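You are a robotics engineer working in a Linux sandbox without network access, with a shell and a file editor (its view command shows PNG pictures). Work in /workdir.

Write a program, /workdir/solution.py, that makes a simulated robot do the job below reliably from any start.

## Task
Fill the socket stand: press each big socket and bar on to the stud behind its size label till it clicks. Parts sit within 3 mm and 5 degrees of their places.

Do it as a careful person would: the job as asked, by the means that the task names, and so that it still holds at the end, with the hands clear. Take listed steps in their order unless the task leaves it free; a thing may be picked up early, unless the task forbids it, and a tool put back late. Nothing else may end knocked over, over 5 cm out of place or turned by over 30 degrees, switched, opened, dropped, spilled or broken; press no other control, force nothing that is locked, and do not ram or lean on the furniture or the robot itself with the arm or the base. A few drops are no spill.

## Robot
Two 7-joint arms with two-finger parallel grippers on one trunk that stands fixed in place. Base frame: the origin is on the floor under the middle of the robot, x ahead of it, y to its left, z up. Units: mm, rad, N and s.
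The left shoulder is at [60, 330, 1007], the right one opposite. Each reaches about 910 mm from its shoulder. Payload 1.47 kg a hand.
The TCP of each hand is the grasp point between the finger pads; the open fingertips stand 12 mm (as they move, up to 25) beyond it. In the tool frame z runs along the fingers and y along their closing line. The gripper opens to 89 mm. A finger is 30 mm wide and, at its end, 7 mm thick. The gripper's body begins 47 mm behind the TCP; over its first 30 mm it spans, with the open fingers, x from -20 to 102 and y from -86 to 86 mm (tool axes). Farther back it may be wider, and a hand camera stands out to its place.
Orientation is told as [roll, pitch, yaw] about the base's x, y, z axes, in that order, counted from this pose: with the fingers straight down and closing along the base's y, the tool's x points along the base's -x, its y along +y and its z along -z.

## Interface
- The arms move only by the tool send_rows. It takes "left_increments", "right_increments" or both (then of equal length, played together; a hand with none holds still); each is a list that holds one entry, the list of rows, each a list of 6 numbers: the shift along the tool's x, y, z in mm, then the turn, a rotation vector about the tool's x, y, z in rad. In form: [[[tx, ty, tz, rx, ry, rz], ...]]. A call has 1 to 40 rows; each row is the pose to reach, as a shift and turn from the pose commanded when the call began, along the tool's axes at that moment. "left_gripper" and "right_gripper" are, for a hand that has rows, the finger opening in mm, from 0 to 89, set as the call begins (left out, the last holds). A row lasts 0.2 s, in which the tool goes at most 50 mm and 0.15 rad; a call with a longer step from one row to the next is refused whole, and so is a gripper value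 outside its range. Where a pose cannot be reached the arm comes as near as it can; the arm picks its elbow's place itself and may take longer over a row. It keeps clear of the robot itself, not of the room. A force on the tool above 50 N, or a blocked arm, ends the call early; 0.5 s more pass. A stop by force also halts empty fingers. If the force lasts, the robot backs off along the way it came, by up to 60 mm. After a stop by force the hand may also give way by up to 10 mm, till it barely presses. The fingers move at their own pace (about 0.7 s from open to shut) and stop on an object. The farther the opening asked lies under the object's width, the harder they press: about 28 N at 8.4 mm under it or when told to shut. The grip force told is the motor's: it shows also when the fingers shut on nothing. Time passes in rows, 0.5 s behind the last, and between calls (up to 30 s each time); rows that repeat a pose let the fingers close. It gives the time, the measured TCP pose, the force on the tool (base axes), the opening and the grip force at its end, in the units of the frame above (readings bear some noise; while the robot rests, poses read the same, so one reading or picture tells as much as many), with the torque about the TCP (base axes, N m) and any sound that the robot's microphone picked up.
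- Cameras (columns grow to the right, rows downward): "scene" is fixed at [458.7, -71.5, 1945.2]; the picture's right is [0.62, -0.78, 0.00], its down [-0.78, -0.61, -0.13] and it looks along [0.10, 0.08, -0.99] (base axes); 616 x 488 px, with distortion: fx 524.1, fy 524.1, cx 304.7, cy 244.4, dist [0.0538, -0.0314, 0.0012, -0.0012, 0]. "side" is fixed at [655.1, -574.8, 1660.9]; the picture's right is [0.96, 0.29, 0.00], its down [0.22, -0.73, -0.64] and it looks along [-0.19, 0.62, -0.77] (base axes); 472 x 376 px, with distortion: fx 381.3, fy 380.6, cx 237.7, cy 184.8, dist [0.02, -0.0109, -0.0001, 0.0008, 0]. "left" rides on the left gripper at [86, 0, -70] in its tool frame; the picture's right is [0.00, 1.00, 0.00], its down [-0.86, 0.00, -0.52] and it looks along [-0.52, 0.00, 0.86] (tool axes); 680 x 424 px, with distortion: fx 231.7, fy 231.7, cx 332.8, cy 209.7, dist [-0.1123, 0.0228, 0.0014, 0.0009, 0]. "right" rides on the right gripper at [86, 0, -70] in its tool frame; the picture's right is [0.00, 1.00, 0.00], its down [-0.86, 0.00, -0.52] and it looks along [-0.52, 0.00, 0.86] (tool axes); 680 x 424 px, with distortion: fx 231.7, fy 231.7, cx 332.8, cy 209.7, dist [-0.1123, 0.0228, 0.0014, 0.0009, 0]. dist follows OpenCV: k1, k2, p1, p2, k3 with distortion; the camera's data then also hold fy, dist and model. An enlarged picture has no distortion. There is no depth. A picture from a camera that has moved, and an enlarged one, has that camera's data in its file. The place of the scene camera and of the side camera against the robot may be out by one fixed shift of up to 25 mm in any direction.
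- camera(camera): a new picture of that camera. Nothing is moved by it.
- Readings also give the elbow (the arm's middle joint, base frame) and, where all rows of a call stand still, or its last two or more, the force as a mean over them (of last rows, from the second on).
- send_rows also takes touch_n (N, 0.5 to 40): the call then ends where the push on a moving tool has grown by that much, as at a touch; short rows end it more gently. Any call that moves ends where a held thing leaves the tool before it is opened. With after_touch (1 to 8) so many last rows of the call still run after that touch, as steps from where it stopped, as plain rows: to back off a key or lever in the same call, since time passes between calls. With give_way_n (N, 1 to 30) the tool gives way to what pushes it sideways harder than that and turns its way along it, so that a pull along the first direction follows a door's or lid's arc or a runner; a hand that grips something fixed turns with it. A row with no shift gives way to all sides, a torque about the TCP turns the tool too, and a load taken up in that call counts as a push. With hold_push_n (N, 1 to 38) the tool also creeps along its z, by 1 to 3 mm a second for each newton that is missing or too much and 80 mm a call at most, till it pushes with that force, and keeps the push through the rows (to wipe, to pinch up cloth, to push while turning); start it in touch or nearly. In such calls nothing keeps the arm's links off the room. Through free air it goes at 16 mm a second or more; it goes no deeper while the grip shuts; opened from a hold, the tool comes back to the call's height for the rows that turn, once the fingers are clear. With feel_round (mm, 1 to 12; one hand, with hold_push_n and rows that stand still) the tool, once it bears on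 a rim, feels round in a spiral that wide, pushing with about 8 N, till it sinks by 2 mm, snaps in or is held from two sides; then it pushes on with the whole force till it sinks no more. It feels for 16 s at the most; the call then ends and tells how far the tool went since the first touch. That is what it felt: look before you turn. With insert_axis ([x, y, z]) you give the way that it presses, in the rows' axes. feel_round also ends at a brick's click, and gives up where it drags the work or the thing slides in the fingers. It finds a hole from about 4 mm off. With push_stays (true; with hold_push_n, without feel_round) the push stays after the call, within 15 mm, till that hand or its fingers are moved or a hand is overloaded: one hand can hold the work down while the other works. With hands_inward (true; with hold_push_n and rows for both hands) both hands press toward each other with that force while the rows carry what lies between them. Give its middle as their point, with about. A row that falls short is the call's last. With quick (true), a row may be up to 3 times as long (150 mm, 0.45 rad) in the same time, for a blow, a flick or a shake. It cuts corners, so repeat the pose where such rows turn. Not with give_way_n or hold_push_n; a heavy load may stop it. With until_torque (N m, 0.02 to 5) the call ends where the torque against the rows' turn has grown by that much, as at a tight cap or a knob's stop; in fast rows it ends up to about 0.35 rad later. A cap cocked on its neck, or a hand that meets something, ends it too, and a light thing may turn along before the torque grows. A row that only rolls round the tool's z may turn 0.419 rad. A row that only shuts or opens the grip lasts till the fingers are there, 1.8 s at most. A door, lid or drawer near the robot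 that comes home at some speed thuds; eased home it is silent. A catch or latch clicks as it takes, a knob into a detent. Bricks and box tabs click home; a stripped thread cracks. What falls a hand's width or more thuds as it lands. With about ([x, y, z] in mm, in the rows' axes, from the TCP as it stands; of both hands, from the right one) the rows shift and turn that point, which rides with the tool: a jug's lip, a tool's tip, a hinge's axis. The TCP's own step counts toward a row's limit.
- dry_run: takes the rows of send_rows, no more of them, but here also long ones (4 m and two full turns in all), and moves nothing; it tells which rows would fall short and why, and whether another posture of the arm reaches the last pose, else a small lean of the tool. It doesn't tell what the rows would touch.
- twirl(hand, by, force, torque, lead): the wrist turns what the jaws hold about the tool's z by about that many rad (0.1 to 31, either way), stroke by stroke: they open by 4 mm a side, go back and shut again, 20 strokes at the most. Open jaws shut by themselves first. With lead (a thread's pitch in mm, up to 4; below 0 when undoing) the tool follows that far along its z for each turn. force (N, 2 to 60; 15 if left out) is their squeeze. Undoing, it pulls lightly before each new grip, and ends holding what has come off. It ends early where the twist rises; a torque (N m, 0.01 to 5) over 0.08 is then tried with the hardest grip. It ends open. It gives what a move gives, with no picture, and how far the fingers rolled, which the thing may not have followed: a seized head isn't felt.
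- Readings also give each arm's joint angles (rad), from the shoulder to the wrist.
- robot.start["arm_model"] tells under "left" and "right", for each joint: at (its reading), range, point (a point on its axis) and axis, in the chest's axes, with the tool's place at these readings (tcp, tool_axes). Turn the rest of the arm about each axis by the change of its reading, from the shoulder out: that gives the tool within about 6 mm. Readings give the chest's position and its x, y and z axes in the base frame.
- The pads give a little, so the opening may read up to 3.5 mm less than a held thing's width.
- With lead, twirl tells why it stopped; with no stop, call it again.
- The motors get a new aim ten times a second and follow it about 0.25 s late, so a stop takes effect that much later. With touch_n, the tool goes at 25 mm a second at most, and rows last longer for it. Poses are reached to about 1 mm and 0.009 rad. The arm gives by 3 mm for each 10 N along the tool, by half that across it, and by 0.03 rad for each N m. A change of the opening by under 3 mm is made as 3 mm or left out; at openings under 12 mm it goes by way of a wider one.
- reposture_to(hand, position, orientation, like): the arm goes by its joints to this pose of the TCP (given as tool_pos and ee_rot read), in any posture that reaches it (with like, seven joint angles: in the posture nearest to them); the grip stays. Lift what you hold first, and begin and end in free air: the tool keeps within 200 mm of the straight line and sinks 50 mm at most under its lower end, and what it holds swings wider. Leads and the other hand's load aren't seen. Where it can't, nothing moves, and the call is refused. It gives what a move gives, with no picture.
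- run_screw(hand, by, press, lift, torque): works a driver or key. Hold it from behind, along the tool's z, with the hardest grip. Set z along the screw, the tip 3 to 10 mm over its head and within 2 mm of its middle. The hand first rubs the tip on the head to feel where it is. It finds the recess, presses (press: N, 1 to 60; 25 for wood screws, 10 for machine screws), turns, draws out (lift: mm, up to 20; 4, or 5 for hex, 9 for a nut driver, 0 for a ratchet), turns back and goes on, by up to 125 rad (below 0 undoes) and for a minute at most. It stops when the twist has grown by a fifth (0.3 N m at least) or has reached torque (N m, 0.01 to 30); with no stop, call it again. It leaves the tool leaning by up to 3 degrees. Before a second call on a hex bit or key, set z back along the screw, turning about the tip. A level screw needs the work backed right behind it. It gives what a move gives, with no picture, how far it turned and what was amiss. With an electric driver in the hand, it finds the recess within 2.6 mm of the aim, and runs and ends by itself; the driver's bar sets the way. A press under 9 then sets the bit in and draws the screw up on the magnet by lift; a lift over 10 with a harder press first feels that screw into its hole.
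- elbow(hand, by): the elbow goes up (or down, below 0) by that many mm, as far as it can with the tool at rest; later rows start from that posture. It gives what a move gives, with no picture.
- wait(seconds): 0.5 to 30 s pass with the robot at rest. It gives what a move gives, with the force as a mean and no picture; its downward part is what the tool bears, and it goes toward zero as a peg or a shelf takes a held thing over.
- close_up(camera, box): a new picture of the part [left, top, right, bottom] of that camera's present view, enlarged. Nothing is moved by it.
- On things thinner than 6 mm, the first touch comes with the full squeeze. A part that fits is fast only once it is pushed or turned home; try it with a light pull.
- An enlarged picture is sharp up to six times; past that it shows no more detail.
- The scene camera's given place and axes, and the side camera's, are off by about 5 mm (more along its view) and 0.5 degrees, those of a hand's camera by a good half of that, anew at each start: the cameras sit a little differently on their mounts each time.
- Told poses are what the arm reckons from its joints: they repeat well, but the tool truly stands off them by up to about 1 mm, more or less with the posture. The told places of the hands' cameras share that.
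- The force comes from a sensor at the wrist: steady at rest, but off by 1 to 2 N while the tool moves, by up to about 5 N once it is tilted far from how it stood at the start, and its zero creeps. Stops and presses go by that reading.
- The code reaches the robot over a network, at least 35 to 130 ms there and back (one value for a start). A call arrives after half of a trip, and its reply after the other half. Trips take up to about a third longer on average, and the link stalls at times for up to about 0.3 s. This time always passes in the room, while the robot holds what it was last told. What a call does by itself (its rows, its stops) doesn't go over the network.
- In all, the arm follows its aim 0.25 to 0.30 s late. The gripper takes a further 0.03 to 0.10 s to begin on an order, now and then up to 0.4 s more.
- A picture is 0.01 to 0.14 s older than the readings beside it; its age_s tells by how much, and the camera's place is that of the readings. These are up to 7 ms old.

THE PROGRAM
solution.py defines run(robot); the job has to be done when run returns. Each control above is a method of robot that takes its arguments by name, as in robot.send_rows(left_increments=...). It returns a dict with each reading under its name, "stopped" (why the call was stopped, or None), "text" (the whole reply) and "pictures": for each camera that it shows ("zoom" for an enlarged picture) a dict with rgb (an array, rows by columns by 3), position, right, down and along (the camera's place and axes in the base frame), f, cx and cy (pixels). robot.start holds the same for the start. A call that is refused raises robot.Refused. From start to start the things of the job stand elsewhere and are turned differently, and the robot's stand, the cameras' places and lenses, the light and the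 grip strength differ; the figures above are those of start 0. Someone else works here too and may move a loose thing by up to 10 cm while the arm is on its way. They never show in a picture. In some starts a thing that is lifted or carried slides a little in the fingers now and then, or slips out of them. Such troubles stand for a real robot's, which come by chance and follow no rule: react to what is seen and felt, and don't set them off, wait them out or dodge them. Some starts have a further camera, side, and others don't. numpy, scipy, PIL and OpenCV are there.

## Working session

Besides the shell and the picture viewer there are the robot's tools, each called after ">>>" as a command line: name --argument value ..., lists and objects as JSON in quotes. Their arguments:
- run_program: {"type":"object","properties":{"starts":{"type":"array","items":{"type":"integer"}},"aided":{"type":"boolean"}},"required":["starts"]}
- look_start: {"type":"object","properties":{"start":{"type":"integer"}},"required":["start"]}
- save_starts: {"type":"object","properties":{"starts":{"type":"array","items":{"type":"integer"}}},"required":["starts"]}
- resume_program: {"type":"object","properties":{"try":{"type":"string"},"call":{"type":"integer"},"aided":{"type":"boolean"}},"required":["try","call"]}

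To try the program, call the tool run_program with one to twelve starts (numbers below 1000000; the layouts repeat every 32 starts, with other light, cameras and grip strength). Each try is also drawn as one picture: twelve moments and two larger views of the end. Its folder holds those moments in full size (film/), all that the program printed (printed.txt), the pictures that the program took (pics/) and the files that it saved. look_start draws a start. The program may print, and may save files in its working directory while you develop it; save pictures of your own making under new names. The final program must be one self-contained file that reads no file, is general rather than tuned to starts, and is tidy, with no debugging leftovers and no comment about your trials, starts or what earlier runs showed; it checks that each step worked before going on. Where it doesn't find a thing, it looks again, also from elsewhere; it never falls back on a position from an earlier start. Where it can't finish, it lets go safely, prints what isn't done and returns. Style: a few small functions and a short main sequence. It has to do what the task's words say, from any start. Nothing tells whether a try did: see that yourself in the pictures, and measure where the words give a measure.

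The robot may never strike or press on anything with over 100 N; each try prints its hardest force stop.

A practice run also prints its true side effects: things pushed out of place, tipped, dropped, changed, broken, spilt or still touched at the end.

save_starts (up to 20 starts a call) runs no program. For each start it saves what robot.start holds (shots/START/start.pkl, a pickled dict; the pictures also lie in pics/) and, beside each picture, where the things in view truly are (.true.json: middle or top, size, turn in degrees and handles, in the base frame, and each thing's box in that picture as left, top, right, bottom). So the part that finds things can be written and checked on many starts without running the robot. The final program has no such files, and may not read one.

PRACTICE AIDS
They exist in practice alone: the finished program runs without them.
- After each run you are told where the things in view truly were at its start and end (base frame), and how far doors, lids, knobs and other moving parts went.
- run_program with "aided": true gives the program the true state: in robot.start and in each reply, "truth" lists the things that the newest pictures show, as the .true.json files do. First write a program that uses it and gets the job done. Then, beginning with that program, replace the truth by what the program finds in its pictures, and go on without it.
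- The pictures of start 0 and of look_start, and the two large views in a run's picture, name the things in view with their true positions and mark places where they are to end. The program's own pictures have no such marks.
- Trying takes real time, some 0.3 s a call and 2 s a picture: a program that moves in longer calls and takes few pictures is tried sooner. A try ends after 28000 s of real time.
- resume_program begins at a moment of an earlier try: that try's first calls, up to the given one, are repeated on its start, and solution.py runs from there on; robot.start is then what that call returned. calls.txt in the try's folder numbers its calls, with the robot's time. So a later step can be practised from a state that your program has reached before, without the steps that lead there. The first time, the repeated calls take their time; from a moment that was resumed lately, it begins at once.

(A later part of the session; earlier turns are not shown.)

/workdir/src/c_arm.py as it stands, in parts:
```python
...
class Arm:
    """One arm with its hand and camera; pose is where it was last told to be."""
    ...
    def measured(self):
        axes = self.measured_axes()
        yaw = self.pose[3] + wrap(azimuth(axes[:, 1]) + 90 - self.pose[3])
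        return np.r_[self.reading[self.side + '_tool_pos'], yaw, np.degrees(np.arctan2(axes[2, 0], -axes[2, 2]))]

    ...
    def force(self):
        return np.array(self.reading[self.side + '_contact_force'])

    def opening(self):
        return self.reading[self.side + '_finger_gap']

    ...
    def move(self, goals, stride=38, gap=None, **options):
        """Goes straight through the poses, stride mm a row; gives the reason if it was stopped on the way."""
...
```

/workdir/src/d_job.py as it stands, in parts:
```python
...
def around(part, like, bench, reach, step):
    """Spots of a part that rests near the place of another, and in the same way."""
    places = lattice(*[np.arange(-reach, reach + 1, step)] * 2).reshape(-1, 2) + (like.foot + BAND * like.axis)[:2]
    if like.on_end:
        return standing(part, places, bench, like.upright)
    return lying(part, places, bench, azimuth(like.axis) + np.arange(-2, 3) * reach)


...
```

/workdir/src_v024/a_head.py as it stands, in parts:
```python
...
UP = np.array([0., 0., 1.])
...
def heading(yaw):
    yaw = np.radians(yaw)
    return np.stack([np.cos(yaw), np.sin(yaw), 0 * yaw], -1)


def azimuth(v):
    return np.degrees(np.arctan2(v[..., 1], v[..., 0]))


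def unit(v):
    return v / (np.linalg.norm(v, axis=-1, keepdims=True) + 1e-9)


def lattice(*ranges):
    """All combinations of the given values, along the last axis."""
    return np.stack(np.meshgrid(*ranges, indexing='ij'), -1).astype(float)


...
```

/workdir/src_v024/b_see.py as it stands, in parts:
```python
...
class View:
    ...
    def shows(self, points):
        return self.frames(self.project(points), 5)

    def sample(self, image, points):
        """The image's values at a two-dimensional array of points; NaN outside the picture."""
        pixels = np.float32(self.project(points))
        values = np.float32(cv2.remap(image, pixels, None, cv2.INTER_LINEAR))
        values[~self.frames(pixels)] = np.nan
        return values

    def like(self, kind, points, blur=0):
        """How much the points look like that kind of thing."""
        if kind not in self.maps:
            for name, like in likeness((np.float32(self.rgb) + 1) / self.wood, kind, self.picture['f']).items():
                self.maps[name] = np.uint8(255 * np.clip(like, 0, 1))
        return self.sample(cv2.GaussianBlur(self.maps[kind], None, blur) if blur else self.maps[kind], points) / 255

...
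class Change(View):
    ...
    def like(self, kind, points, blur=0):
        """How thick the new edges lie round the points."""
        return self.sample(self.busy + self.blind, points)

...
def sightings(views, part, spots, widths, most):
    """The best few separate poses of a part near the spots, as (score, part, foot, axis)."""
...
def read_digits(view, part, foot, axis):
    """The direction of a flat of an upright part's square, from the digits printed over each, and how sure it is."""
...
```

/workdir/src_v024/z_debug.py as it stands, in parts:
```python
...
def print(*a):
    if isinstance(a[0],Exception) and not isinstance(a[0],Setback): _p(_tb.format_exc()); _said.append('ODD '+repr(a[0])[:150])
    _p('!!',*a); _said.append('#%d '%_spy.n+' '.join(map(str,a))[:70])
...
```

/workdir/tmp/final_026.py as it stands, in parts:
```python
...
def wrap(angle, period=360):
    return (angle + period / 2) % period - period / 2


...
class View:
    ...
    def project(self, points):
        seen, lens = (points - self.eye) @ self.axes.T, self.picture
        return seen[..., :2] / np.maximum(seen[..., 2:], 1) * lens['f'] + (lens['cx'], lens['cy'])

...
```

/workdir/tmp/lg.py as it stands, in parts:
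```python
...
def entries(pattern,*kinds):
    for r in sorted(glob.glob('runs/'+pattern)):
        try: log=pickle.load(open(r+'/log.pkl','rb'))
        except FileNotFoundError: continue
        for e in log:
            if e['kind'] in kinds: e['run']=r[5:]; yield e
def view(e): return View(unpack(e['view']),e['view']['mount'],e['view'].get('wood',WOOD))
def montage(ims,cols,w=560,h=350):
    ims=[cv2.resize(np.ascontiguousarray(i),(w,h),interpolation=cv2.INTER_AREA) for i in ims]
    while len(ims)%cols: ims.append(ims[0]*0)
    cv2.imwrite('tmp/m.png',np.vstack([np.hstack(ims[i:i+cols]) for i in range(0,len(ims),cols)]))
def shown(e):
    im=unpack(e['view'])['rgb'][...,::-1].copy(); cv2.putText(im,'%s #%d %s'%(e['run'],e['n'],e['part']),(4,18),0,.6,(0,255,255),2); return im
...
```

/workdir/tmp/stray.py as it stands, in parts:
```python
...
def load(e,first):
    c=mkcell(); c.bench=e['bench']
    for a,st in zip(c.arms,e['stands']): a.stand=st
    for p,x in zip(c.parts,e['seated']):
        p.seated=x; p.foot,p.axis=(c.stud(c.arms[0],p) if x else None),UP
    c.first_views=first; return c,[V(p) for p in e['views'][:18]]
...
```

```bash
cd /workdir; awk '$1>=430 && $1<=600{printf "%s:%s:%s ", $1,$2,substr($4,1,2)}' runs/026_start236/calls.txt; echo; ls runs/026_start236/pics/*.png | tail -110 | xargs -n1 basename | cut -d_ -f1 | tr '\n' ' '; cat runs/026_start236/pics/$(ls runs/026_start236/pics | grep json | tail -1) | head -c 600
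```

```text
430:753.0:se 431:754.4:se 432:755.8:se 433:757.0:se 434:758.5:se 435:759.9:se 436:761.1:se 437:764.3:se 438:764.4:cl 439:766.1:dr 440:768.5:se 441:768.6:cl 442:769.8:se 443:772.4:se 444:773.8:se 445:773.9:cl 446:780.3:se 447:783.3:se 448:783.4:cl 449:785.0:se 450:787.4:se 451:788.8:se 452:790.2:se 453:791.5:se 454:792.9:se 455:794.3:se 456:795.7:se 457:797.1:se 458:798.5:se 459:799.9:se 460:801.1:se 461:803.4:se 462:804.8:se 463:806.2:se 464:810.2:se 465:813.3:se 466:813.3:cl 467:815.3:se 468:815.4:cl 469:817.0:dr 470:819.9:se 471:820.0:cl 472:821.2:se 473:823.8:se 474:825.4:se 475:825.5:cl 476:831.5:se 477:831.5:cl 478:833.1:se 479:835.7:se 480:837.1:se 481:839.4:se 482:840.8:se 483:842.2:se 484:843.6:se 485:845.0:se 486:846.4:se 487:847.8:se 488:849.2:se 489:850.6:se 490:851.8:se 491:853.8:se 492:855.2:se 493:856.5:se 494:858.5:se 495:858.6:cl 496:860.2:dr 497:862.5:se 498:862.6:cl 499:863.9:se 500:866.5:se 501:868.1:se 502:874.0:se 503:877.7:se 504:878.9:se 505:880.4:se 506:881.6:se 507:883.6:se 508:883.7:cl 509:885.1:se 510:888.7:se 511:890.1:dr 512:891.7:dr 513:893.2:dr 514:898.2:se 515:899.3:el 516:899.3:cl 517:900.6:se 518:903.3:se 519:904.9:se 520:904.9:cl 521:911.4:se 522:915.6:se 523:915.7:cl 524:917.3:se 525:919.9:se 526:921.3:se 527:922.7:se 528:924.1:se 529:925.5:se 530:926.9:se 531:928.3:se 532:929.7:se 533:930.9:se 534:932.3:se 535:933.8:se 536:935.1:se 537:938.4:se 538:941.0:se 539:941.1:cl 540:943.2:se 541:943.2:cl 542:944.9:se 543:945.0:cl 544:946.2:se 545:949.2:se 546:952.4:se 547:953.5:el 548:953.6:cl 549:955.6:se 550:955.6:cl 551:957.7:se 552:957.7:cl 553:960.4:se 554:960.4:cl 555:962.5:se 556:962.5:cl 557:964.5:se 558:964.6:cl 559:966.4:se 560:966.5:cl 561:968.5:se 562:968.6:cl 563:970.6:se 564:971.5:el 565:971.6:cl 566:974.4:se 567:976.4:se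 568:977.5:el 569:980.7:se 570:981.8:el 571:981.8:cl 572:983.9:se 573:983.9:cl 574:985.9:se 575:986.0:cl 576:988.6:se 577:988.7:cl 578:990.7:se 579:990.8:cl 580:992.8:se 581:992.9:cl 582:994.7:se 583:994.7:cl 584:996.8:se 585:996.8:cl 586:998.9:se 587:1000.2:el 588:1000.3:cl 589:1020.8:dr 590:1024.5:se 591:1025.7:se 592:1028.3:se 593:1029.9:se 594:1031.5:se 595:1032.9:se 596:1036.7:se 597:1039.9:se 598:1040.0:cl 599:1042.0:se 600:1042.1:cl 
369 373 379 396 400 403 408 410 428 432 436 439 462 465 469 473 488 491 495 498 517 519 522 526 529 547 550 561 569 573 576 593 595 597 602 604 606 608 610 612 614 616 619 626 628 630 632 634 636 638 640 643 654 656 658 661 663 665 667 669 672 677 679 681 683 685 687 689 692 695 706 708 710 713 715 717 720 722 725 729 731 733 736 738 740 742 745 749 752 755 757 759 761 763 765 767 769 774 776 778 780 782 784 786 788 791 794 797 801 803 {"position": [742.9, -51.6, 1149.8], "right": [0.3821, -0.9241, 0.001], "down": [-0.862, -0.356, 0.3609], "along": [-0.3331, -0.1387, -0.9326], "f": 349.1, "cx": 340.9, "cy": 224.8, "age_s": 0.025}
```

```bash
cd /workdir; cat > tmp/insp.py <<'E'
import sys; sys.path.insert(0,'tmp'); from stray import *
run,lo,hi,name=sys.argv[1],int(sys.argv[2]),int(sys.argv[3]),sys.argv[4]; ims=[]; p=PARTS[name]
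for e in entries(run,'inspect'):
    if lo<=e['n']<=hi:
        v=view(e); t=e['truth'][name]; like=replace(p,foot=np.array(t['centre'])-p.length/2*UP,axis=UP)
        f=sightings([v],p,around(p,like,e['bench'],12,3),(2,1.5,1,.8,.7,.7),1)
        print(e['n'],[(round(s,2),(fo-like.foot).round(1),np.round(read_digits(v,p,fo,ax),2)) for s,_,fo,ax in f],t['yaw']%90); ims.append(shown(e))
montage(ims,3,680,424)
E
python3 tmp/insp.py 027_start236 536 640 'bar 125'; cat > solution.py <<'E'
def run(robot):
    robot.camera(camera='scene')
E
```

```text
540 [(np.float64(0.4), array([-0.2,  0.4, -0.4]), array([74. ,  0.6]))] 74.0
542 [(np.float64(0.36), array([-0.8,  0.1, -0.4]), array([88. ,  0.7]))] 74.0
544 [(np.float64(0.37), array([-0.1,  0.1, -0.4]), array([74. ,  0.5]))] 74.0
635 [(np.float64(0.43), array([-0.5,  0.4, -0.4]), array([68. ,  0.8]))] 74.0
```

View /workdir/tmp/m.png

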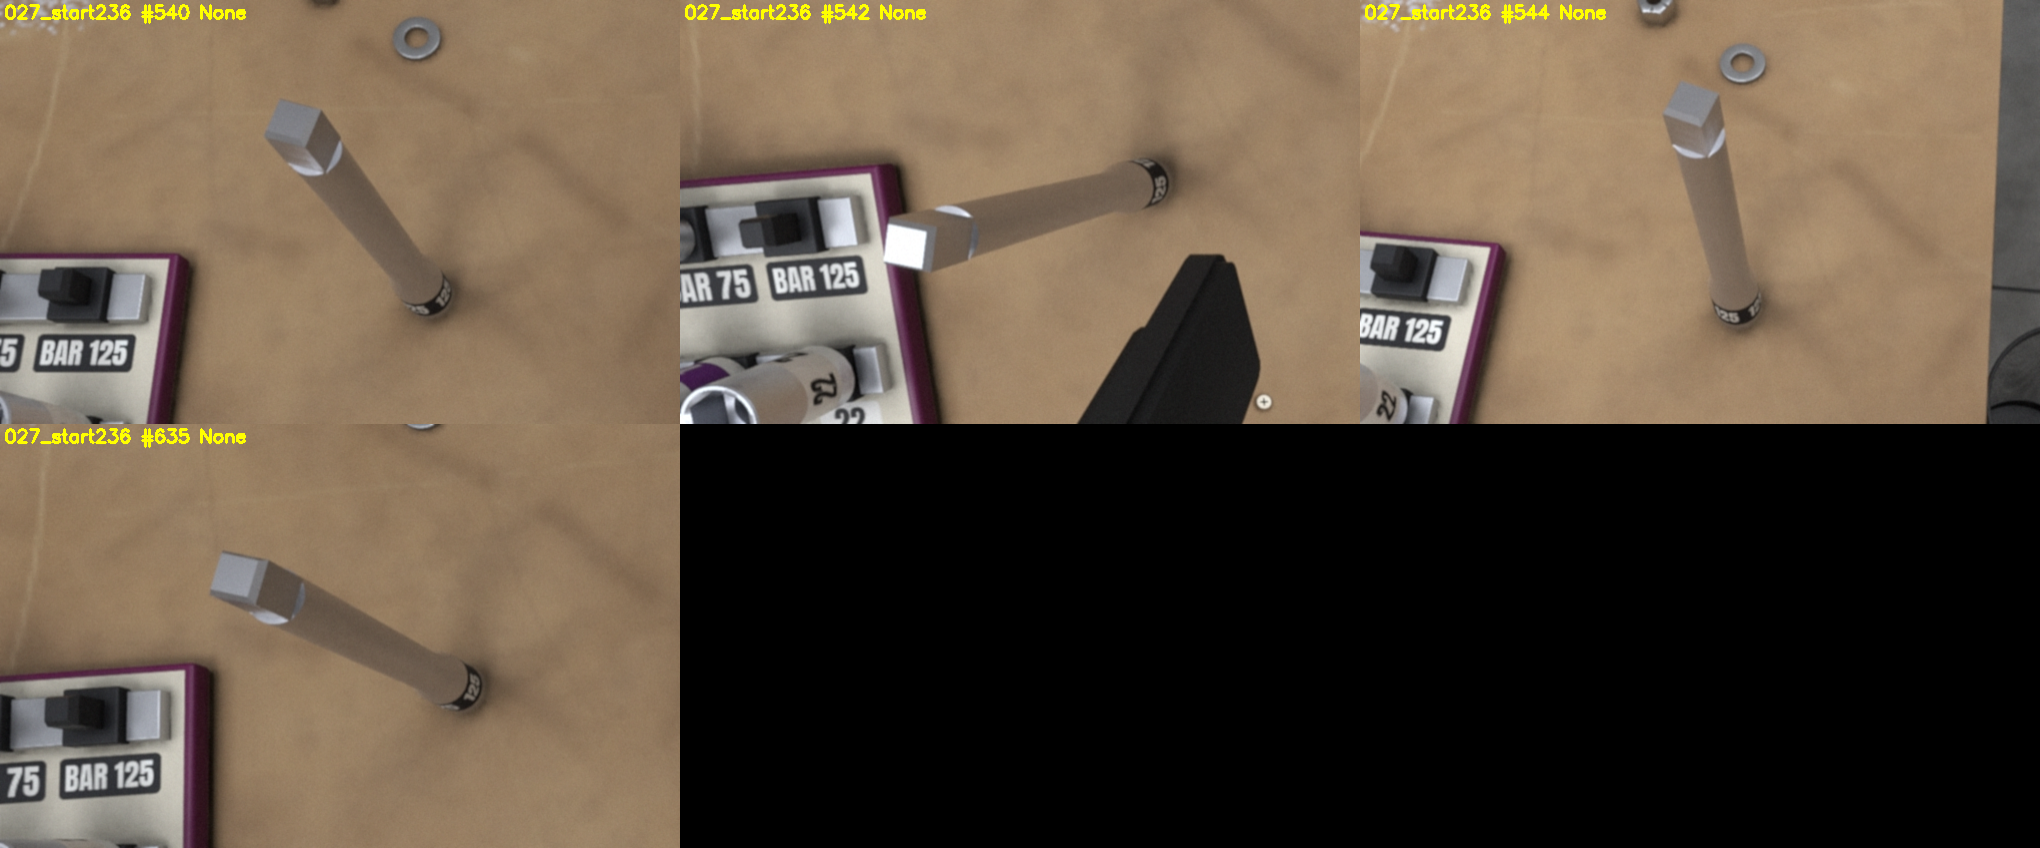

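>>> resume_program --try "026_start236" --call 588 --aided true

```text
start 236: the program ran to its end; ended at 1000 s after 1 calls; force stops 0; side effects: none; picture: runs/028_start236/film.png
truly, at the start (base frame, mm): socket stand middle [633.0, 70.0, 916.0], turned -90.0 degrees; short ten millimetre socket middle [626.0, 294.0, 911.0], turned 70.0 degrees; short twelve millimetre socket middle [534.0, 377.0, 919.0], turned -100.0 degrees; short thirteen millimetre socket middle [628.0, -269.0, 919.0], turned -87.0 degrees; short fourteen millimetre socket middle [647.0, -142.0, 911.0], turned -175.0 degrees; short fifteen millimetre socket middle [535.0, -124.0, 919.0], turned -94.0 degrees; short seventeen millimetre socket middle [633.0, -200.0, 919.0], turned -143.0 degrees; short nineteen millimetre socket middle [556.0, 309.0, 913.0], turned 38.0 degrees; short twenty-two millimetre socket middle [654.0, 355.0, 919.0], turned -77.0 degrees; deep thirteen millimetre socket middle [807.0, -129.0, 938.0], turned -67.0 degrees; deep seventeen millimetre socket middle [682.0, 302.0, 938.0], turned -54.0 degrees; deep nineteen millimetre socket middle [643.0, 420.0, 938.0], turned -116.0 degrees; deep twenty-one millimetre socket middle [754.0, 328.0, 938.0], turned -71.0 degrees; deep twenty-four millimetre socket middle [739.0, 412.0, 938.0], turned -81.0 degrees; short half-inch bar middle [735.0, -206.0, 937.0], turned -89.0 degrees; long half-inch bar middle [681.0, -230.0, 962.0], turned -106.0 degrees
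truly, at the end (base frame, mm): socket stand middle [633.0, 70.0, 916.0], turned -90.0 degrees; short ten millimetre socket middle [607.0, 224.0, 939.0], turned -1.0 degrees; short twelve millimetre socket middle [607.0, 180.0, 939.0], turned -180.0 degrees; short thirteen millimetre socket middle [607.0, 136.0, 939.0], turned -1.0 degrees; short fourteen millimetre socket middle [607.0, 92.0, 939.0], turned -88.0 degrees; short fifteen millimetre socket middle [607.0, 48.0, 939.0], turned -90.0 degrees; short seventeen millimetre socket middle [607.0, 4.0, 939.0], turned -89.0 degrees; short nineteen millimetre socket middle [607.0, -40.0, 939.0], turned 0.0 degrees; short twenty-two millimetre socket middle [607.0, -84.0, 939.0], turned 180.0 degrees; deep thirteen millimetre socket middle [675.0, 220.0, 959.0], turned -2.0 degrees; deep seventeen millimetre socket middle [675.0, 170.0, 959.0], turned -92.0 degrees; deep nineteen millimetre socket middle [675.0, 120.0, 960.0], turned 178.0 degrees; deep twenty-one millimetre socket middle [675.0, 70.0, 959.0], turned -180.0 degrees; deep twenty-four millimetre socket middle [675.0, 20.0, 959.0], turned -178.0 degrees; short half-inch bar middle [675.0, -30.0, 958.0], turned -89.0 degrees; long half-inch bar middle [681.0, -230.0, 962.0], turned -106.0 degrees
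```

```bash
cd /workdir; awk '$1>=345 && $1<=412{printf "%s:%s:%s ", $1,$2,substr($4,1,2)}' runs/026_start236/calls.txt; echo; echo; for r in runs/02[2-7]_*; do [ -f $r/dbg.txt ] && grep -H "ENGAGED" $r/dbg.txt; done | grep -v bar | grep "click True" | sed 's/.*TRUE \[//; s/\].*//' | awk '{print $3}' | sort -n | uniq -c | tr '\n' ';'; echo; grep -h "PRESSED" runs/0[12]*/dbg.txt | awk '{print}' | cut -c1-100 | sort | uniq -c | sort -rn | awk '{$1="";print}' | grep -v "click True" | head; grep -h "PRESSED" runs/0[12]*/dbg.txt | wc -l;  grep -h "PRESSED" runs/0[12]*/dbg.txt | sed 's/.*TRUE \[//; s/\].*//' | awk '{print $3}' | sort -n | uniq -c | tr '\n' ';'
```

```text
345:614.0:se 346:615.4:se 347:617.0:se 348:621.2:se 349:624.7:se 350:624.8:cl 351:626.1:se 352:629.3:se 353:631.8:se 354:631.9:cl 355:633.7:dr 356:635.9:se 357:636.0:cl 358:637.3:se 359:639.9:se 360:641.5:se 361:641.5:cl 362:647.0:se 363:647.1:cl 364:648.7:se 365:651.3:se 366:652.7:se 367:654.1:se 368:655.5:se 369:656.7:se 370:658.1:se 371:659.5:se 372:660.9:se 373:662.3:se 374:663.8:se 375:665.2:se 376:666.4:se 377:667.8:se 378:669.2:se 379:670.4:se 380:672.5:se 381:672.5:cl 382:674.2:dr 383:676.4:se 384:676.5:cl 385:677.8:se 386:680.4:se 387:682.0:se 388:682.0:cl 389:688.5:se 390:690.5:se 391:690.5:cl 392:692.1:se 393:694.6:se 394:696.0:se 395:697.5:se 396:698.9:se 397:700.3:se 398:701.7:se 399:703.1:se 400:704.5:se 401:705.9:se 402:707.3:se 403:708.5:se 404:710.8:se 405:712.2:se 406:713.6:se 407:714.8:se 408:717.3:se 409:718.5:se 410:719.7:se 411:720.9:se 412:723.3:se 

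      3 -0.5;    233 0.;    136 0.5;      1 1.;
 PRESSED bar 75 0.5848447745364638 click False TRUE [ 0.4 -1.4 1.5] t0 y0
 PRESSED bar 125 -6.4373343047507205 click False TRUE [-41.8 22.3 -63.5] t94 y9
 PRESSED 21 deep False click False TRUE [-46.4 -1.4 -21.5] t85 y40
 PRESSED 13 deep -6.282402001389187 click False TRUE [ 49.9 42.5 -43.5] t83 y-40
 PRESSED 13 deep -4.088486871754412 click False TRUE [ -5.7 307.1 -47.5] t90 y20
 PRESSED 12 -6.050048839576334 click False TRUE [-1296. 474.6 -928. ] t90 y10
 PRESSED 10 -4.092571261491457 click False TRUE [-885.7 -10.1 -928. ] t90 y-38
52
      2 -928.;      1 -63.5;      1 -47.5;      1 -43.5;      1 -21.5;      5 -0.5;      5 0.;     35 0.5;      1 1.5;
```

```bash
cd /workdir; cat > solution.py <<'E'
def run(robot):
    print(robot.start['text'][:900])
    print([(t['name'], t['centre']) for t in robot.camera(camera='scene')['truth'] if 'deep nineteen' in t['name']])
E
python3 - <<'E'
L=[l.split() for l in open('/workdir/runs/026_start201/calls.txt')]
prev=0; s=''
for l in L:
    t=float(l[1]); k={'send_rows':'','close_up':'C','dry_run':'D','elbow':'E'}.get(l[3],l[3]); d=t-prev; prev=t
    s+=('\n#%s '%l[0] if k=='D' else '')+(k if k else '%.1f'%d)+' '
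print(s[:6000])
E
```

```text
1.2 5.0 1.8 1.2 5.0 1.8 camera 5.5 C 3.7 C 2.0 C 3.9 E C 1.9 3.0 3.6 C 3.6 C 1.8 C 3.9 C 2.0 4.4 C 2.0 C 2.0 C 2.6 E E C 2.0 E C 2.0 E C 1.8 C 2.0 E C 2.0 E C 1.2 2.0 3.2 E C 2.0 C 2.0 C 2.6 C 2.1 C 2.0 C 1.9 C 2.0 C 2.0 E C 16.3 E C 
#77 D 3.7 C 1.3 2.6 1.4 C 6.2 C 1.5 2.4 1.4 1.4 1.4 1.4 1.6 1.4 1.4 1.2 2.2 1.4 1.6 3.2 E 2.2 C 
#103 D 2.9 E C 1.3 2.6 1.6 C 6.3 E 3.4 C 1.5 2.7 1.4 1.4 1.4 1.4 1.4 1.4 1.4 1.4 1.2 1.8 1.4 1.3 2.4 C 1.5 4.1 E 
#134 D 4.4 C 1.3 2.6 1.6 C 5.6 C 1.6 2.4 1.4 1.4 1.4 1.4 1.4 1.4 1.4 1.2 1.4 1.4 1.6 3.6 2.5 C 1.5 2.2 
#161 D 5.1 C 1.3 2.6 1.7 C 6.5 1.8 C 1.6 2.3 1.4 1.4 1.4 1.4 1.4 1.4 1.4 1.4 1.2 1.8 1.4 1.3 2.2 C 
#187 D 2.8 C 1.3 2.6 1.4 C 6.3 3.2 C 1.6 2.4 1.4 1.4 1.4 1.2 1.4 1.4 1.4 1.4 1.4 1.2 2.3 1.4 1.2 2.8 C 
#214 D 2.4 C 1.2 2.6 1.4 C 6.6 3.8 C 1.6 2.6 1.4 1.4 1.4 1.4 1.4 1.4 1.4 1.4 1.2 1.8 1.4 1.2 3.2 C 
#240 D 2.8 C 1.2 2.6 1.4 3.2 1.6 1.8 2.6 3.2 C 2.0 C 2.0 C 2.6 E C 2.0 C 2.0 C 1.8 C 2.0 C 2.0 E C 2.9 2.1 3.2 E C 2.0 C 2.1 E C 2.6 C 2.0 C 2.0 C 1.8 C 2.0 C 2.1 E C 11.5 2.0 2.9 C 1.6 2.6 
#299 D 5.1 E E E 1.2 E E E C 1.2 2.6 1.8 6.1 1.2 1.8 E E E 4.4 E E E reposture_to 3.2 C 2.0 C 2.1 C 2.6 E C 2.0 C 2.0 C 1.8 C 2.0 C 2.0 E C 2.8 2.1 E 3.1 E C 2.1 C 2.0 C 2.7 C 2.0 C 2.1 C 1.8 C 2.0 C 2.0 E C 12.6 C 
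#368 D 2.3 C 1.8 2.6 E 3.2 C 2.1 C 2.0 C 2.6 C 2.0 C 2.0 C 1.8 C 2.0 C 2.1 E C 2.7 2.0 E 3.2 C 2.0 C 2.1 C 2.6 C 2.1 C 2.0 C 1.8 C 2.0 C 2.0 E C 10.7 2.0 4.2 C 1.8 4.0 
#421 D 4.8 C 1.2 2.6 1.5 6.7 5.0 2.6 3.6 1.2 1.4 3.6 C 
#435 D 3.9 C 1.2 2.7 1.4 6.4 3.3 3.5 1.2 1.4 1.3 3.6 C 
#449 D 2.2 C 1.3 2.6 1.4 C 6.6 5.0 1.3 C 1.6 2.3 1.4 1.4 1.4 1.4 1.4 1.4 1.4 1.3 1.4 1.3 1.3 3.0 C 
#475 D 4.2 C 1.2 2.7 1.3 6.6 3.2 E 3.5 1.4 1.4 1.4 3.4 C 
#490 D 2.4 C 1.3 2.6 1.8 C 6.2 C 1.6 2.2 1.5 1.4 1.4 1.4 1.4 1.4 1.2 1.4 1.4 1.6 3.0 3.0 C 
#514 D 2.2 C 1.3 2.6 1.4 5.5 3.7 1.4 1.4 2.0 C 1.5 3.7 
#528 D 4.6 E E C 1.3 2.6 1.6 C 6.5 3.6 C 1.5 2.4 1.4 1.4 1.4 1.4 1.4 1.4 1.4 1.2 1.4 1.4 1.2 1.9 C 
#555 D 2.2 C 1.3 2.6 1.4 C 6.6 1.2 C 1.6 2.3 1.5 1.4 1.4 1.2 1.4 1.4 1.4 1.4 1.4 1.2 1.4 1.4 1.2 2.4 C 
#582 D 2.7 C 1.3 2.6 1.4 C 6.6 3.0 C 1.6 2.5 1.4 1.4 1.2 1.4 1.4 1.4 1.4 1.2 1.4 1.4 1.3 2.0 C 
#607 D 2.3 C 1.3 2.6 1.6 C 6.6 1.4 C 1.7 2.1 1.4 1.4 1.4 1.4 1.4 1.4 1.4 1.2 1.4 1.4 1.2 2.7 C 
#632 D 2.0 C 1.2 2.6 1.4 C 6.6 4.6 C 1.7 2.6 1.4 1.4 1.4 1.4 1.4 1.4 1.2 2.3 1.4 1.4 4.0 2.6 C 
#657 D 2.6 C 1.2 2.6 1.6 4.5 3.6 1.2 1.4 2.8 C 
#669 D 3.2 C 1.2 2.6 1.6 6.6 2.6 3.4 1.2 1.4 1.4 3.6 C 
#683 D 2.0 C 1.3 2.6 1.6 C 6.6 1.8 C 1.6 2.6 1.4 1.4 1.4 1.4 1.4 1.4 1.4 1.4 1.4 1.4 1.2 1.8 1.4 1.3 3.0 C 
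#711 D 2.3 C 1.2 2.4 1.8 C 5.6 C 1.6 2.2 1.4 1.4 1.4 1.4 2.2 1.4 1.4 1.4 1.4 2.4 1.4 1.4 1.4 1.4 1.4 1.4 1.4 1.4 1.4 1.5 0.9 1.2 1.9 1.4 1.2 3.8 
```

>>> resume_program --try "026_start236" --call 408 --aided true

```text
start 236: the program ran to its end; ended at 717 s after 1 calls; force stops 0; side effects: none; picture: runs/029_start236/film.png
truly, at the start (base frame, mm): socket stand middle [633.0, 70.0, 916.0], turned -90.0 degrees; short ten millimetre socket middle [626.0, 294.0, 911.0], turned 70.0 degrees; short twelve millimetre socket middle [534.0, 377.0, 919.0], turned -100.0 degrees; short thirteen millimetre socket middle [628.0, -269.0, 919.0], turned -87.0 degrees; short fourteen millimetre socket middle [647.0, -142.0, 911.0], turned -175.0 degrees; short fifteen millimetre socket middle [535.0, -124.0, 919.0], turned -94.0 degrees; short seventeen millimetre socket middle [633.0, -200.0, 919.0], turned -143.0 degrees; short nineteen millimetre socket middle [556.0, 309.0, 913.0], turned 38.0 degrees; short twenty-two millimetre socket middle [654.0, 355.0, 919.0], turned -77.0 degrees; deep thirteen millimetre socket middle [807.0, -129.0, 938.0], turned -67.0 degrees; deep seventeen millimetre socket middle [682.0, 302.0, 938.0], turned -54.0 degrees; deep nineteen millimetre socket middle [643.0, 420.0, 938.0], turned -116.0 degrees; deep twenty-one millimetre socket middle [754.0, 328.0, 938.0], turned -71.0 degrees; deep twenty-four millimetre socket middle [739.0, 412.0, 938.0], turned -81.0 degrees; short half-inch bar middle [735.0, -206.0, 937.0], turned -89.0 degrees; long half-inch bar middle [681.0, -230.0, 962.0], turned -106.0 degrees
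truly, at the end (base frame, mm): socket stand middle [633.0, 70.0, 916.0], turned -90.0 degrees; short ten millimetre socket middle [607.0, 224.0, 939.0], turned -1.0 degrees; short twelve millimetre socket middle [607.0, 180.0, 939.0], turned -180.0 degrees; short thirteen millimetre socket middle [607.0, 136.0, 939.0], turned -1.0 degrees; short fourteen millimetre socket middle [607.0, 92.0, 939.0], turned -88.0 degrees; short fifteen millimetre socket middle [607.0, 48.0, 939.0], turned -90.0 degrees; short seventeen millimetre socket middle [607.0, 4.0, 939.0], turned -89.0 degrees; short nineteen millimetre socket middle [607.0, -40.0, 939.0], turned 0.0 degrees; short twenty-two millimetre socket middle [607.0, -84.0, 939.0], turned 180.0 degrees; deep thirteen millimetre socket middle [807.0, -129.0, 938.0], turned -67.0 degrees; deep seventeen millimetre socket middle [675.0, 170.0, 959.0], turned -92.0 degrees; deep nineteen millimetre socket middle [675.0, 120.0, 960.0], turned 178.0 degrees; deep twenty-one millimetre socket middle [754.0, 328.0, 938.0], turned -71.0 degrees; deep twenty-four millimetre socket middle [739.0, 412.0, 938.0], turned -81.0 degrees; short half-inch bar middle [735.0, -206.0, 937.0], turned -89.0 degrees; long half-inch bar middle [681.0, -230.0, 962.0], turned -106.0 degrees
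clock: 717.3
left_tool_pos: [680.2, 110.8, 1025.0]
left_ee_rot: [0.007, 0.171, 2.204]
left_contact_force: [0.4, 0.3, 0.2]
left_wrist_torque: [-0.01, 0.04, 0.0]
left_finger_gap: 17.2
left_gripper_force: 0.0
left_joint angles: [0.11, 0.572, 0.302, 1.152, -0.065, 1.299, -0.571]
left_elbow: [258.0, 291.9, 1226.1]
right_tool_pos: [361.7, -480.3, 1180.5]
right_ee_rot: [0.0, 0.003, -3.14]
right_contact_force: [-0.4, -0.3, 0.6]
right_wrist_torque: [0.08, -0.06, -0.01]
right_finger_gap: 88.7
right_gripper_force: 0.0
right_joint angles: [-0.063, -0.424, -0.278, 1.815, -0.113, 1.731, -0.337]
right_elbow: [-14.9, -340.0, 1295.0]
left joints allow a turn about the tool's z of: [2.618, -3.84]
chest position: [0.1, 0.1, 1007.0]
chest axes: [[1.0, 0.0, 0.0], [0.0, 1.0, 0.0], [0.0, 0.0, 1.0]]
heard: snap
stopped in row 10 (left hand): the force on the tool changed by as much as was asked; the commanded p
[('deep nineteen millimetre socket', [675.0, 120.0, 960.0])]
```

```bash
cd /workdir; cat src/a_head.py src/b_see.py src/c_arm.py src/d_job.py > solution.py; cat >> solution.py <<'E'

def run(robot):
    np.set_printoptions(precision=1,suppress=True)
    r=robot.start; print(r['text'][:60], r['right_tool_pos'], r['right_contact_force'], r['stopped'])
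    lens=robot.camera(camera='right'); r['pictures']={'right':lens['pictures']['right']}
    arm=Arm(robot,'right'); arm.gap=0; zero=np.zeros(3)
    def t(): return [(t['centre'],t['tilt'],t['yaw']) for t in arm.reading.get('truth') or [] if 'long half' in t['name']]
    for _ in range(12):
        s=arm.move(arm.pose + np.r_[.3 * (arm.force() - zero)[:2], -2.5, 0, 0], stride=1.5)
        print(arm.measured(),arm.force(),arm.opening(),arm.clicked,t(),s)
        if s: break
E
sed -n '729,745p' runs/026_start201/calls.txt | tr '\n' ';'
```

```text
729 1231.9 s send_rows;730 1233.3 s send_rows;731 1235.7 s send_rows;732 1237.1 s send_rows;733 1238.5 s send_rows;734 1239.9 s send_rows;735 1241.3 s send_rows;736 1242.7 s send_rows;737 1244.1 s send_rows;738 1245.5 s send_rows;739 1246.9 s send_rows;740 1248.3 s send_rows;741 1249.8 s send_rows;742 1250.7 s send_rows;743 1251.9 s send_rows;744 1253.8 s send_rows;745 1255.2 s send_rows;
```

>>> resume_program --try "026_start201" --call 731 --aided true

```text
start 201: the program ran to its end; ended at 1253 s after 13 calls; force stops 0; side effects: ss bar125 is still touched; picture: runs/030_start201/film.png
truly, at the start (base frame, mm): socket stand middle [630.0, 66.0, 916.0], turned -85.0 degrees; short ten millimetre socket middle [492.0, 252.0, 911.0], turned -21.0 degrees; short twelve millimetre socket middle [525.0, 363.0, 919.0], turned -99.0 degrees; short thirteen millimetre socket middle [512.0, -267.0, 919.0], turned -120.0 degrees; short fourteen millimetre socket middle [506.0, -63.0, 919.0], turned -87.0 degrees; short fifteen millimetre socket middle [504.0, -173.0, 919.0], turned -117.0 degrees; short seventeen millimetre socket middle [568.0, -210.0, 912.0], turned 0.0 degrees; short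 nineteen millimetre socket middle [493.0, 307.0, 919.0], turned -116.0 degrees; short twenty-two millimetre socket middle [595.0, 370.0, 919.0], turned -91.0 degrees; deep thirteen millimetre socket middle [703.0, -167.0, 938.0], turned -122.0 degrees; deep seventeen millimetre socket middle [651.0, 347.0, 938.0], turned -65.0 degrees; deep nineteen millimetre socket middle [615.0, 463.0, 938.0], turned -89.0 degrees; deep twenty-one millimetre socket middle [674.0, 293.0, 938.0], turned -80.0 degrees; deep twenty-four millimetre socket middle [520.0, 429.0, 938.0], turned -117.0 degrees; short half-inch bar middle [624.0, -278.0, 910.0], turned -28.0 degrees; long half-inch bar middle [722.0, -243.0, 962.0], turned -76.0 degrees
truly, at the end (base frame, mm): socket stand middle [630.0, 66.0, 916.0], turned -85.0 degrees; short ten millimetre socket middle [591.0, 218.0, 939.0], turned -85.0 degrees; short twelve millimetre socket middle [594.0, 174.0, 939.0], turned -84.0 degrees; short thirteen millimetre socket middle [598.0, 130.0, 939.0], turned -87.0 degrees; short fourteen millimetre socket middle [602.0, 86.0, 939.0], turned -85.0 degrees; short fifteen millimetre socket middle [606.0, 42.0, 939.0], turned -85.0 degrees; short seventeen millimetre socket middle [609.0, -2.0, 939.0], turned 95.0 degrees; short nineteen millimetre socket middle [613.0, -45.0, 939.0], turned -174.0 degrees; short twenty-two millimetre socket middle [617.0, -89.0, 939.0], turned -176.0 degrees; deep thirteen millimetre socket middle [659.0, 219.0, 959.0], turned -86.0 degrees; deep seventeen millimetre socket middle [663.0, 169.0, 959.0], turned -86.0 degrees; deep nineteen millimetre socket middle [667.0, 120.0, 959.0], turned -176.0 degrees; deep twenty-one millimetre socket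 middle [671.0, 70.0, 958.0], turned -87.0 degrees; deep twenty-four millimetre socket middle [675.0, 20.0, 959.0], turned -174.0 degrees; short half-inch bar middle [680.0, -30.0, 958.0], turned 3.0 degrees; long half-inch bar middle [684.0, -80.0, 983.0], turned -85.0 degrees
clock: 1235.7
left_tool_pos: [360.8, 480.1, 1181.9]
left_ee_ [685.9, -78.7, 1042.7] [1.2, -0.8, -2.1] stopped in row 9 (right hand): the force on the tool changed by as much as was asked; the commanded pose now lies on the row's line, as far along as the tool got
[ 685.8  -79.  1041.6   12.7   20.2] [ 1.7 -1.6  0.6] 16.4 False [([685.0, -78.0, 991.0], 1, -85.0)] None
[ 685.7  -79.2 1037.9   12.8   19.9] [ 1.5 -1.6 -2.5] 16.4 False [([685.0, -79.0, 987.0], 1, -86.0)] None
[ 686.4  -79.2 1035.5   12.8   20. ] [ 1.1 -0.9 -2.3] 16.4 False [([686.0, -79.0, 985.0], 2, -86.0)] None
[ 686.6  -79.5 1034.4   12.7   20. ] [ 1.3 -0.8  0. ] 16.4 False [([686.0, -79.0, 984.0], 2, -86.0)] None
[ 687.   -79.8 1034.2   12.8   20.1] [ 0.3 -0.8  3.6] 16.4 False [([686.0, -79.0, 984.0], 2, -86.0)] None
[ 687.2  -79.7 1034.    12.8   20.3] [ 0.6 -1.2  5.4] 16.4 False [([686.0, -79.0, 984.0], 2, -86.0)] None
[ 688.2  -80.  1033.6   12.8   20.6] [ 0.8 -0.5  8. ] 16.4 False [([687.0, -79.0, 984.0], 3, -86.0)] None
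[ 688.2  -80.  1033.6   12.8   20.7] [ 0.6 -0.6  9.9] 16.4 False [([687.0, -79.0, 983.0], 3, -86.0)] None
[ 688.5  -79.8 1033.5   12.9   21. ] [ 0.8 -0.5 12.5] 16.4 False [([687.0, -79.0, 983.0], 3, -86.0)] None
[ 690.   -79.6 1033.1   13.    21.2] [ 0.9 -0.5 13.9] 16.4 False [([688.0, -79.0, 983.0], 4, -85.0)] None
[ 687.5  -80.1 1029.4   12.9   20.6] [-5.3 -2.3 13.8] 16.4 True [([684.0, -80.0, 983.0], 0, -85.0)] None
[ 687.3  -80.2 1029.1   12.9   21.1] [-0.7 -0.3 15.5] 16.4 True [([684.0, -80.0, 983.0], 0, -85.0)] None
```

```bash
cd /workdir; cp tmp/final_026.py solution.py; cat > tmp/barviews.py <<'E'
import sys; sys.path.insert(0,'tmp'); from stray import *
out=[]
for e in entries('0[12][0-9]_*','inspect'):
    if 'bench' not in e or 'wood' not in e['view']: continue
    v=view(e)
    for name,t in e['truth'].items():
        if name not in PARTS or t['tilt']>3 or name not in e['fresh']: continue
        p=PARTS[name]; cen=np.array(t['centre'],float)
        if abs(cen[2]-900-p.length/2)>2 or np.linalg.norm(v.project(cen)-(340,212))>25: continue
        like=replace(p,foot=cen-p.length/2*UP,axis=UP)
        f=sightings([v],p,around(p,like,e['bench'],12,3),(2,1.5,1,.8,.7,.7),1)
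        if not f or f[0][0]<.25: continue
        s,_,fo,ax=f[0]; yaw,sure=read_digits(v,p,fo,ax)
        out.append(dict(run=e['run'],n=e['n'],name=name,foot=fo,axis=ax,true=t['yaw'],yaw=yaw,sure=sure,view=e['view'] if p.is_bar else None))
pickle.dump(out,open('tmp/barviews.pkl','wb'))
for name in PARTS:
    r=[o for o in out if o['name']==name]; er=np.array([wrap(o['yaw']-o['true'],90) for o in r]); su=np.array([o['sure'] for o in r])
    print(name.ljust(8),len(r),'err rms %.1f max %.1f  >4: %d | sure min %.2f  <.7: %d'%(np.sqrt(np.mean(er**2)),np.abs(er).max(),(np.abs(er)>4).sum(),su.min(),(su<.7).sum()))
E
time python3 tmp/barviews.py
```

```text
10       32 err rms 0.8 max 1.5  >4: 0 | sure min 0.92  <.7: 0
12       40 err rms 0.9 max 2.0  >4: 0 | sure min 0.88  <.7: 0
13       38 err rms 0.5 max 1.0  >4: 0 | sure min 0.88  <.7: 0
14       36 err rms 0.8 max 1.5  >4: 0 | sure min 0.91  <.7: 0
15       35 err rms 0.9 max 2.0  >4: 0 | sure min 0.88  <.7: 0
17       38 err rms 0.6 max 1.5  >4: 0 | sure min 0.89  <.7: 0
19       43 err rms 0.6 max 1.5  >4: 0 | sure min 0.87  <.7: 0
22       28 err rms 0.8 max 1.5  >4: 0 | sure min 0.89  <.7: 0
13 deep  44 err rms 0.7 max 2.0  >4: 0 | sure min 0.88  <.7: 0
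17 deep  24 err rms 0.9 max 2.5  >4: 0 | sure min 0.86  <.7: 0
19 deep  29 err rms 0.7 max 1.5  >4: 0 | sure min 0.88  <.7: 0
21 deep  24 err rms 0.7 max 2.5  >4: 0 | sure min 0.83  <.7: 0
24 deep  28 err rms 0.8 max 1.5  >4: 0 | sure min 0.88  <.7: 0
bar 75   32 err rms 0.7 max 2.0  >4: 0 | sure min 0.87  <.7: 0
bar 125  17 err rms 0.8 max 1.5  >4: 0 | sure min 0.65  <.7: 1
real	0m52.683s
user	0m48.265s
sys	0m2.849s
```

```bash
cd /workdir; cat > tmp/barviews.py <<'E'
import sys; sys.path.insert(0,'tmp'); from stray import *
out=[]; name='bar 125'; p=PARTS[name]
for e in entries('0[12][0-9]_*','inspect'):
    if 'bench' not in e or 'wood' not in e['view'] or e['view']['f']>830: continue
    v=view(e); t=e['truth'].get(name)
    if not t or t['tilt']>3: continue
    cen=np.array(t['centre'],float); like=replace(p,foot=cen-p.length/2*UP,axis=UP)
    f=sightings([v],p,around(p,like,e['bench'],12,3),(2,1.5,1,.8,.7,.7),1)
    if not f or f[0][0]<.25: continue
    s,_,fo,ax=f[0]; yaw,sure=read_digits(v,p,fo,ax)
    out.append(dict(run=e['run'],n=e['n'],name=name,foot=fo,axis=ax,true=t['yaw'],yaw=yaw,sure=sure,view=e['view'],score=s,err=fo-like.foot))
pickle.dump(out,open('tmp/barviews.pkl','wb'))
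print(len(out)); print(' '.join('%.0f/%.2f'%(wrap(o['yaw']-o['true'],90),o['sure']) for o in sorted(out,key=lambda o:o['sure'])))
ims=[]
for o in sorted(out,key=lambda o:o['sure'])[:24]:
    v=V(o['view']); angles=azimuth(v.eye-o['foot'])+np.arange(-75,76); pts=o['foot']+heading(angles)*p.radius+np.linspace(24,2,45)[:,None,None]*UP
    im=cv2.resize(np.uint8(np.nan_to_num(v.sample(v.rgb,pts)))[...,::-1].copy(),None,fx=2,fy=3)
    for k in np.flatnonzero(np.abs(wrap(angles-o['true'],90))<.51): im[:20,2*k]=(0,0,255)
    cv2.putText(im,'%s %.0f %.2f'%(o['run'],wrap(o['yaw']-o['true'],90),o['sure']),(2,130),0,.45,(0,255,255),1); ims.append(im)
montage(ims,6,302,135)
E
time python3 tmp/barviews.py
```

```text
120
12/0.49 0/0.52 0/0.57 2/0.60 19/0.64 0/0.65 14/0.66 2/0.71 4/0.73 -7/0.77 6/0.77 -0/0.79 -6/0.79 -1/0.80 0/0.81 0/0.81 0/0.81 2/0.82 2/0.82 2/0.84 -0/0.85 -2/0.86 -2/0.86 0/0.87 -0/0.87 0/0.88 2/0.88 1/0.88 1/0.88 -1/0.89 -0/0.89 1/0.89 -2/0.90 2/0.90 0/0.90 -1/0.90 0/0.90 0/0.90 2/0.90 -1/0.90 -2/0.91 0/0.91 1/0.91 -2/0.91 -0/0.91 -0/0.91 1/0.92 -0/0.92 -0/0.92 5/0.92 0/0.92 2/0.92 0/0.92 -0/0.92 -2/0.92 2/0.92 -0/0.92 -1/0.92 1/0.92 0/0.93 0/0.93 -1/0.93 -0/0.93 -1/0.93 -0/0.93 0/0.93 0/0.93 1/0.93 0/0.93 0/0.94 -1/0.94 1/0.94 14/0.94 0/0.94 0/0.94 -0/0.94 -0/0.94 -0/0.94 1/0.94 0/0.94 -0/0.94 -0/0.94 2/0.94 -2/0.94 0/0.94 -0/0.94 -0/0.94 -0/0.95 -2/0.95 0/0.95 6/0.95 -0/0.95 0/0.95 0/0.95 -1/0.95 -1/0.95 -2/0.95 -2/0.95 0/0.96 0/0.96 2/0.96 2/0.96 1/0.96 -2/0.96 0/0.96 0/0.96 -1/0.96 2/0.96 1/0.96 0/0.96 -2/0.96 0/0.97 -2/0.97 0/0.97 -2/0.97 -2/0.97 -1/0.97 0/0.98 -2/0.98 1/0.98
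real	0m13.252s
user	0m11.544s
sys	0m1.153s
```

View /workdir/tmp/m.png

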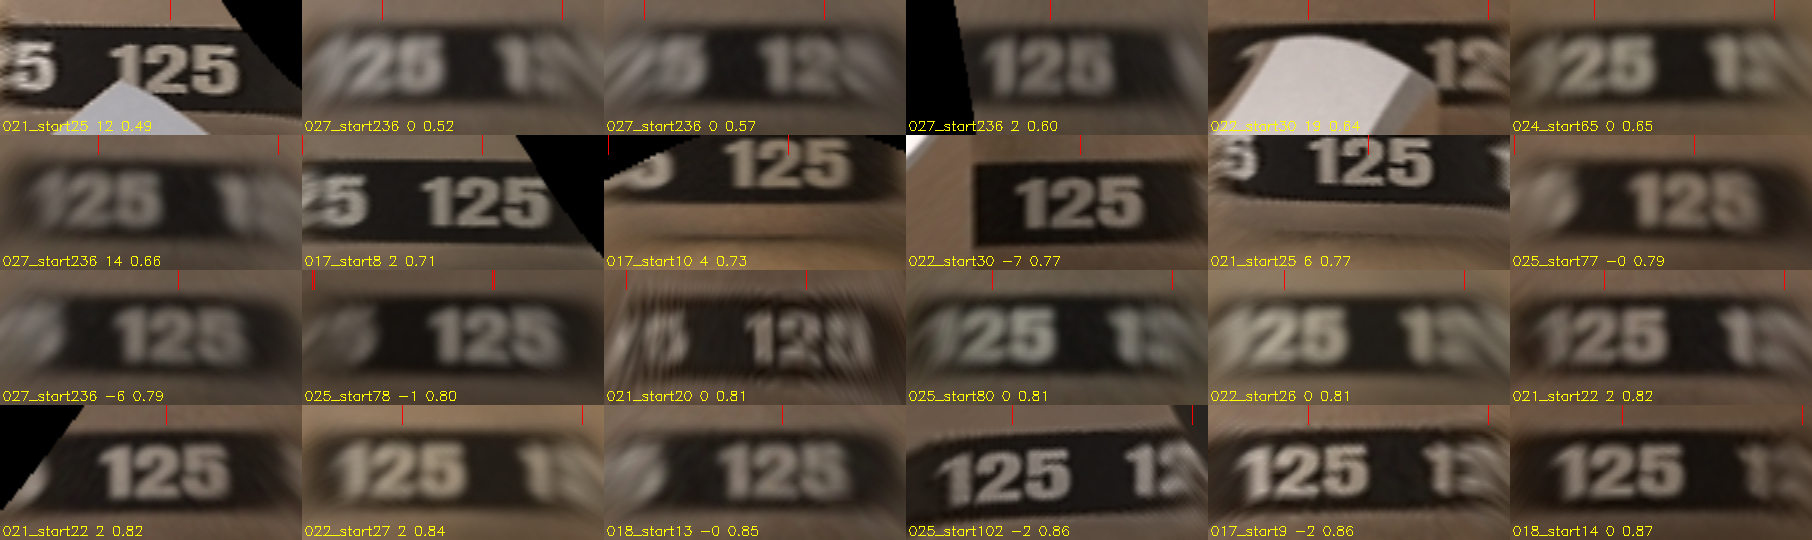

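```bash
cd /workdir; cat > tmp/bartest.py <<'E'
import sys; sys.path.insert(0,'tmp'); from stray import *
out=[o for o in pickle.load(open('tmp/barviews.pkl','rb')) if np.linalg.norm(o['err'][:2])<3]; p=PARTS['bar 125']
def rd(view,part,foot,axis,mode):
    angles = azimuth(view.eye - foot) + np.arange(-60, 61)
    points = foot + heading(angles) * part.radius + np.linspace(7, 19, 25)[:, None, None] * axis
    band = np.nan_to_num(np.log(view.sample(view.rgb, points).mean(2) + 1))
    d=band - cv2.blur((band[:1] + band[-1:]) / 2, (21, 1))
    ink = {'abs':np.abs(d).max(0),'pos':d.max(0),'mid':band[5:-5].max(0),'mean':band[5:-5].mean(0)}[mode]
    ink = np.minimum(ink, np.percentile(ink, 75))
    tries = lattice(np.arange(0, 90, .5), np.arange(16, 36, 2)).reshape(-1, 2)
    blocks = np.clip((tries[:, 1:] - np.abs(wrap(angles - tries[:, :1], 90))) / 3 + .5, 0, 1)
    fit = unit(blocks - blocks.mean(1, keepdims=True)) @ unit(ink - ink.mean())
    return tries[fit.argmax(), 0] + .5, fit.max()
vs=[V(o['view']) for o in out]
keep=[i for i,(o,v) in enumerate(zip(out,vs)) if v.shows(o['foot']+heading(np.arange(0,360,30))*11+[[0,0,20]]).all() and v.shows(o['foot']+heading(np.arange(0,360,30))*11).all()]
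for mode in ('abs','pos','mid','mean'):
    r=np.array([rd(vs[i],p,out[i]['foot'],out[i]['axis'],mode) for i in keep]); er=wrap(r[:,0]-[out[i]['true'] for i in keep],90)
    o=np.argsort(r[:,1]); print(mode,len(r),'mean %.1f rms %.1f'%(er.mean(),np.sqrt(np.mean(er**2))),'big',[(out[keep[k]]['run'],er[k],r[k,1].round(2)) for k in np.flatnonzero(abs(er)>3.5)],'\n    low',' '.join('%.0f/%.2f'%(er[k],r[k,1]) for k in o[:12]))
E
python3 tmp/bartest.py | sed 's/np.float64//g'
```

```text
abs 104 mean 0.0 rms 2.7 big [('022_start30', (-7.0), (0.77)), ('022_start30', (19.0), (0.64)), ('027_start236', (14.0), (0.66)), ('027_start236', (-6.0), (0.79))] 
    low 0/0.52 0/0.57 19/0.64 0/0.65 14/0.66 -7/0.77 -0/0.79 -6/0.79 -1/0.80 0/0.81 0/0.81 2/0.82
pos 104 mean -0.1 rms 2.2 big [('022_start30', (-7.0), (0.78)), ('022_start30', (18.5), (0.7))] 
    low 18/0.70 -7/0.78 -0/0.82 0/0.84 -2/0.87 1/0.89 -2/0.89 2/0.89 0/0.89 0/0.89 -0/0.90 0/0.90
mid 104 mean 0.1 rms 2.4 big [('022_start30', (22.5), (0.6))] 
    low 22/0.60 2/0.66 2/0.68 1/0.92 -2/0.93 -0/0.94 0/0.94 -0/0.94 1/0.94 -0/0.94 0/0.95 -2/0.95
mean 104 mean 1.3 rms 1.9 big [('022_start30', (8.0), (0.75)), ('025_start102', (8.0), (0.56))] 
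    low 8/0.56 4/0.64 8/0.75 4/0.88 -1/0.88 2/0.89 2/0.89 -1/0.90 4/0.91 2/0.91 0/0.91 0/0.91
```

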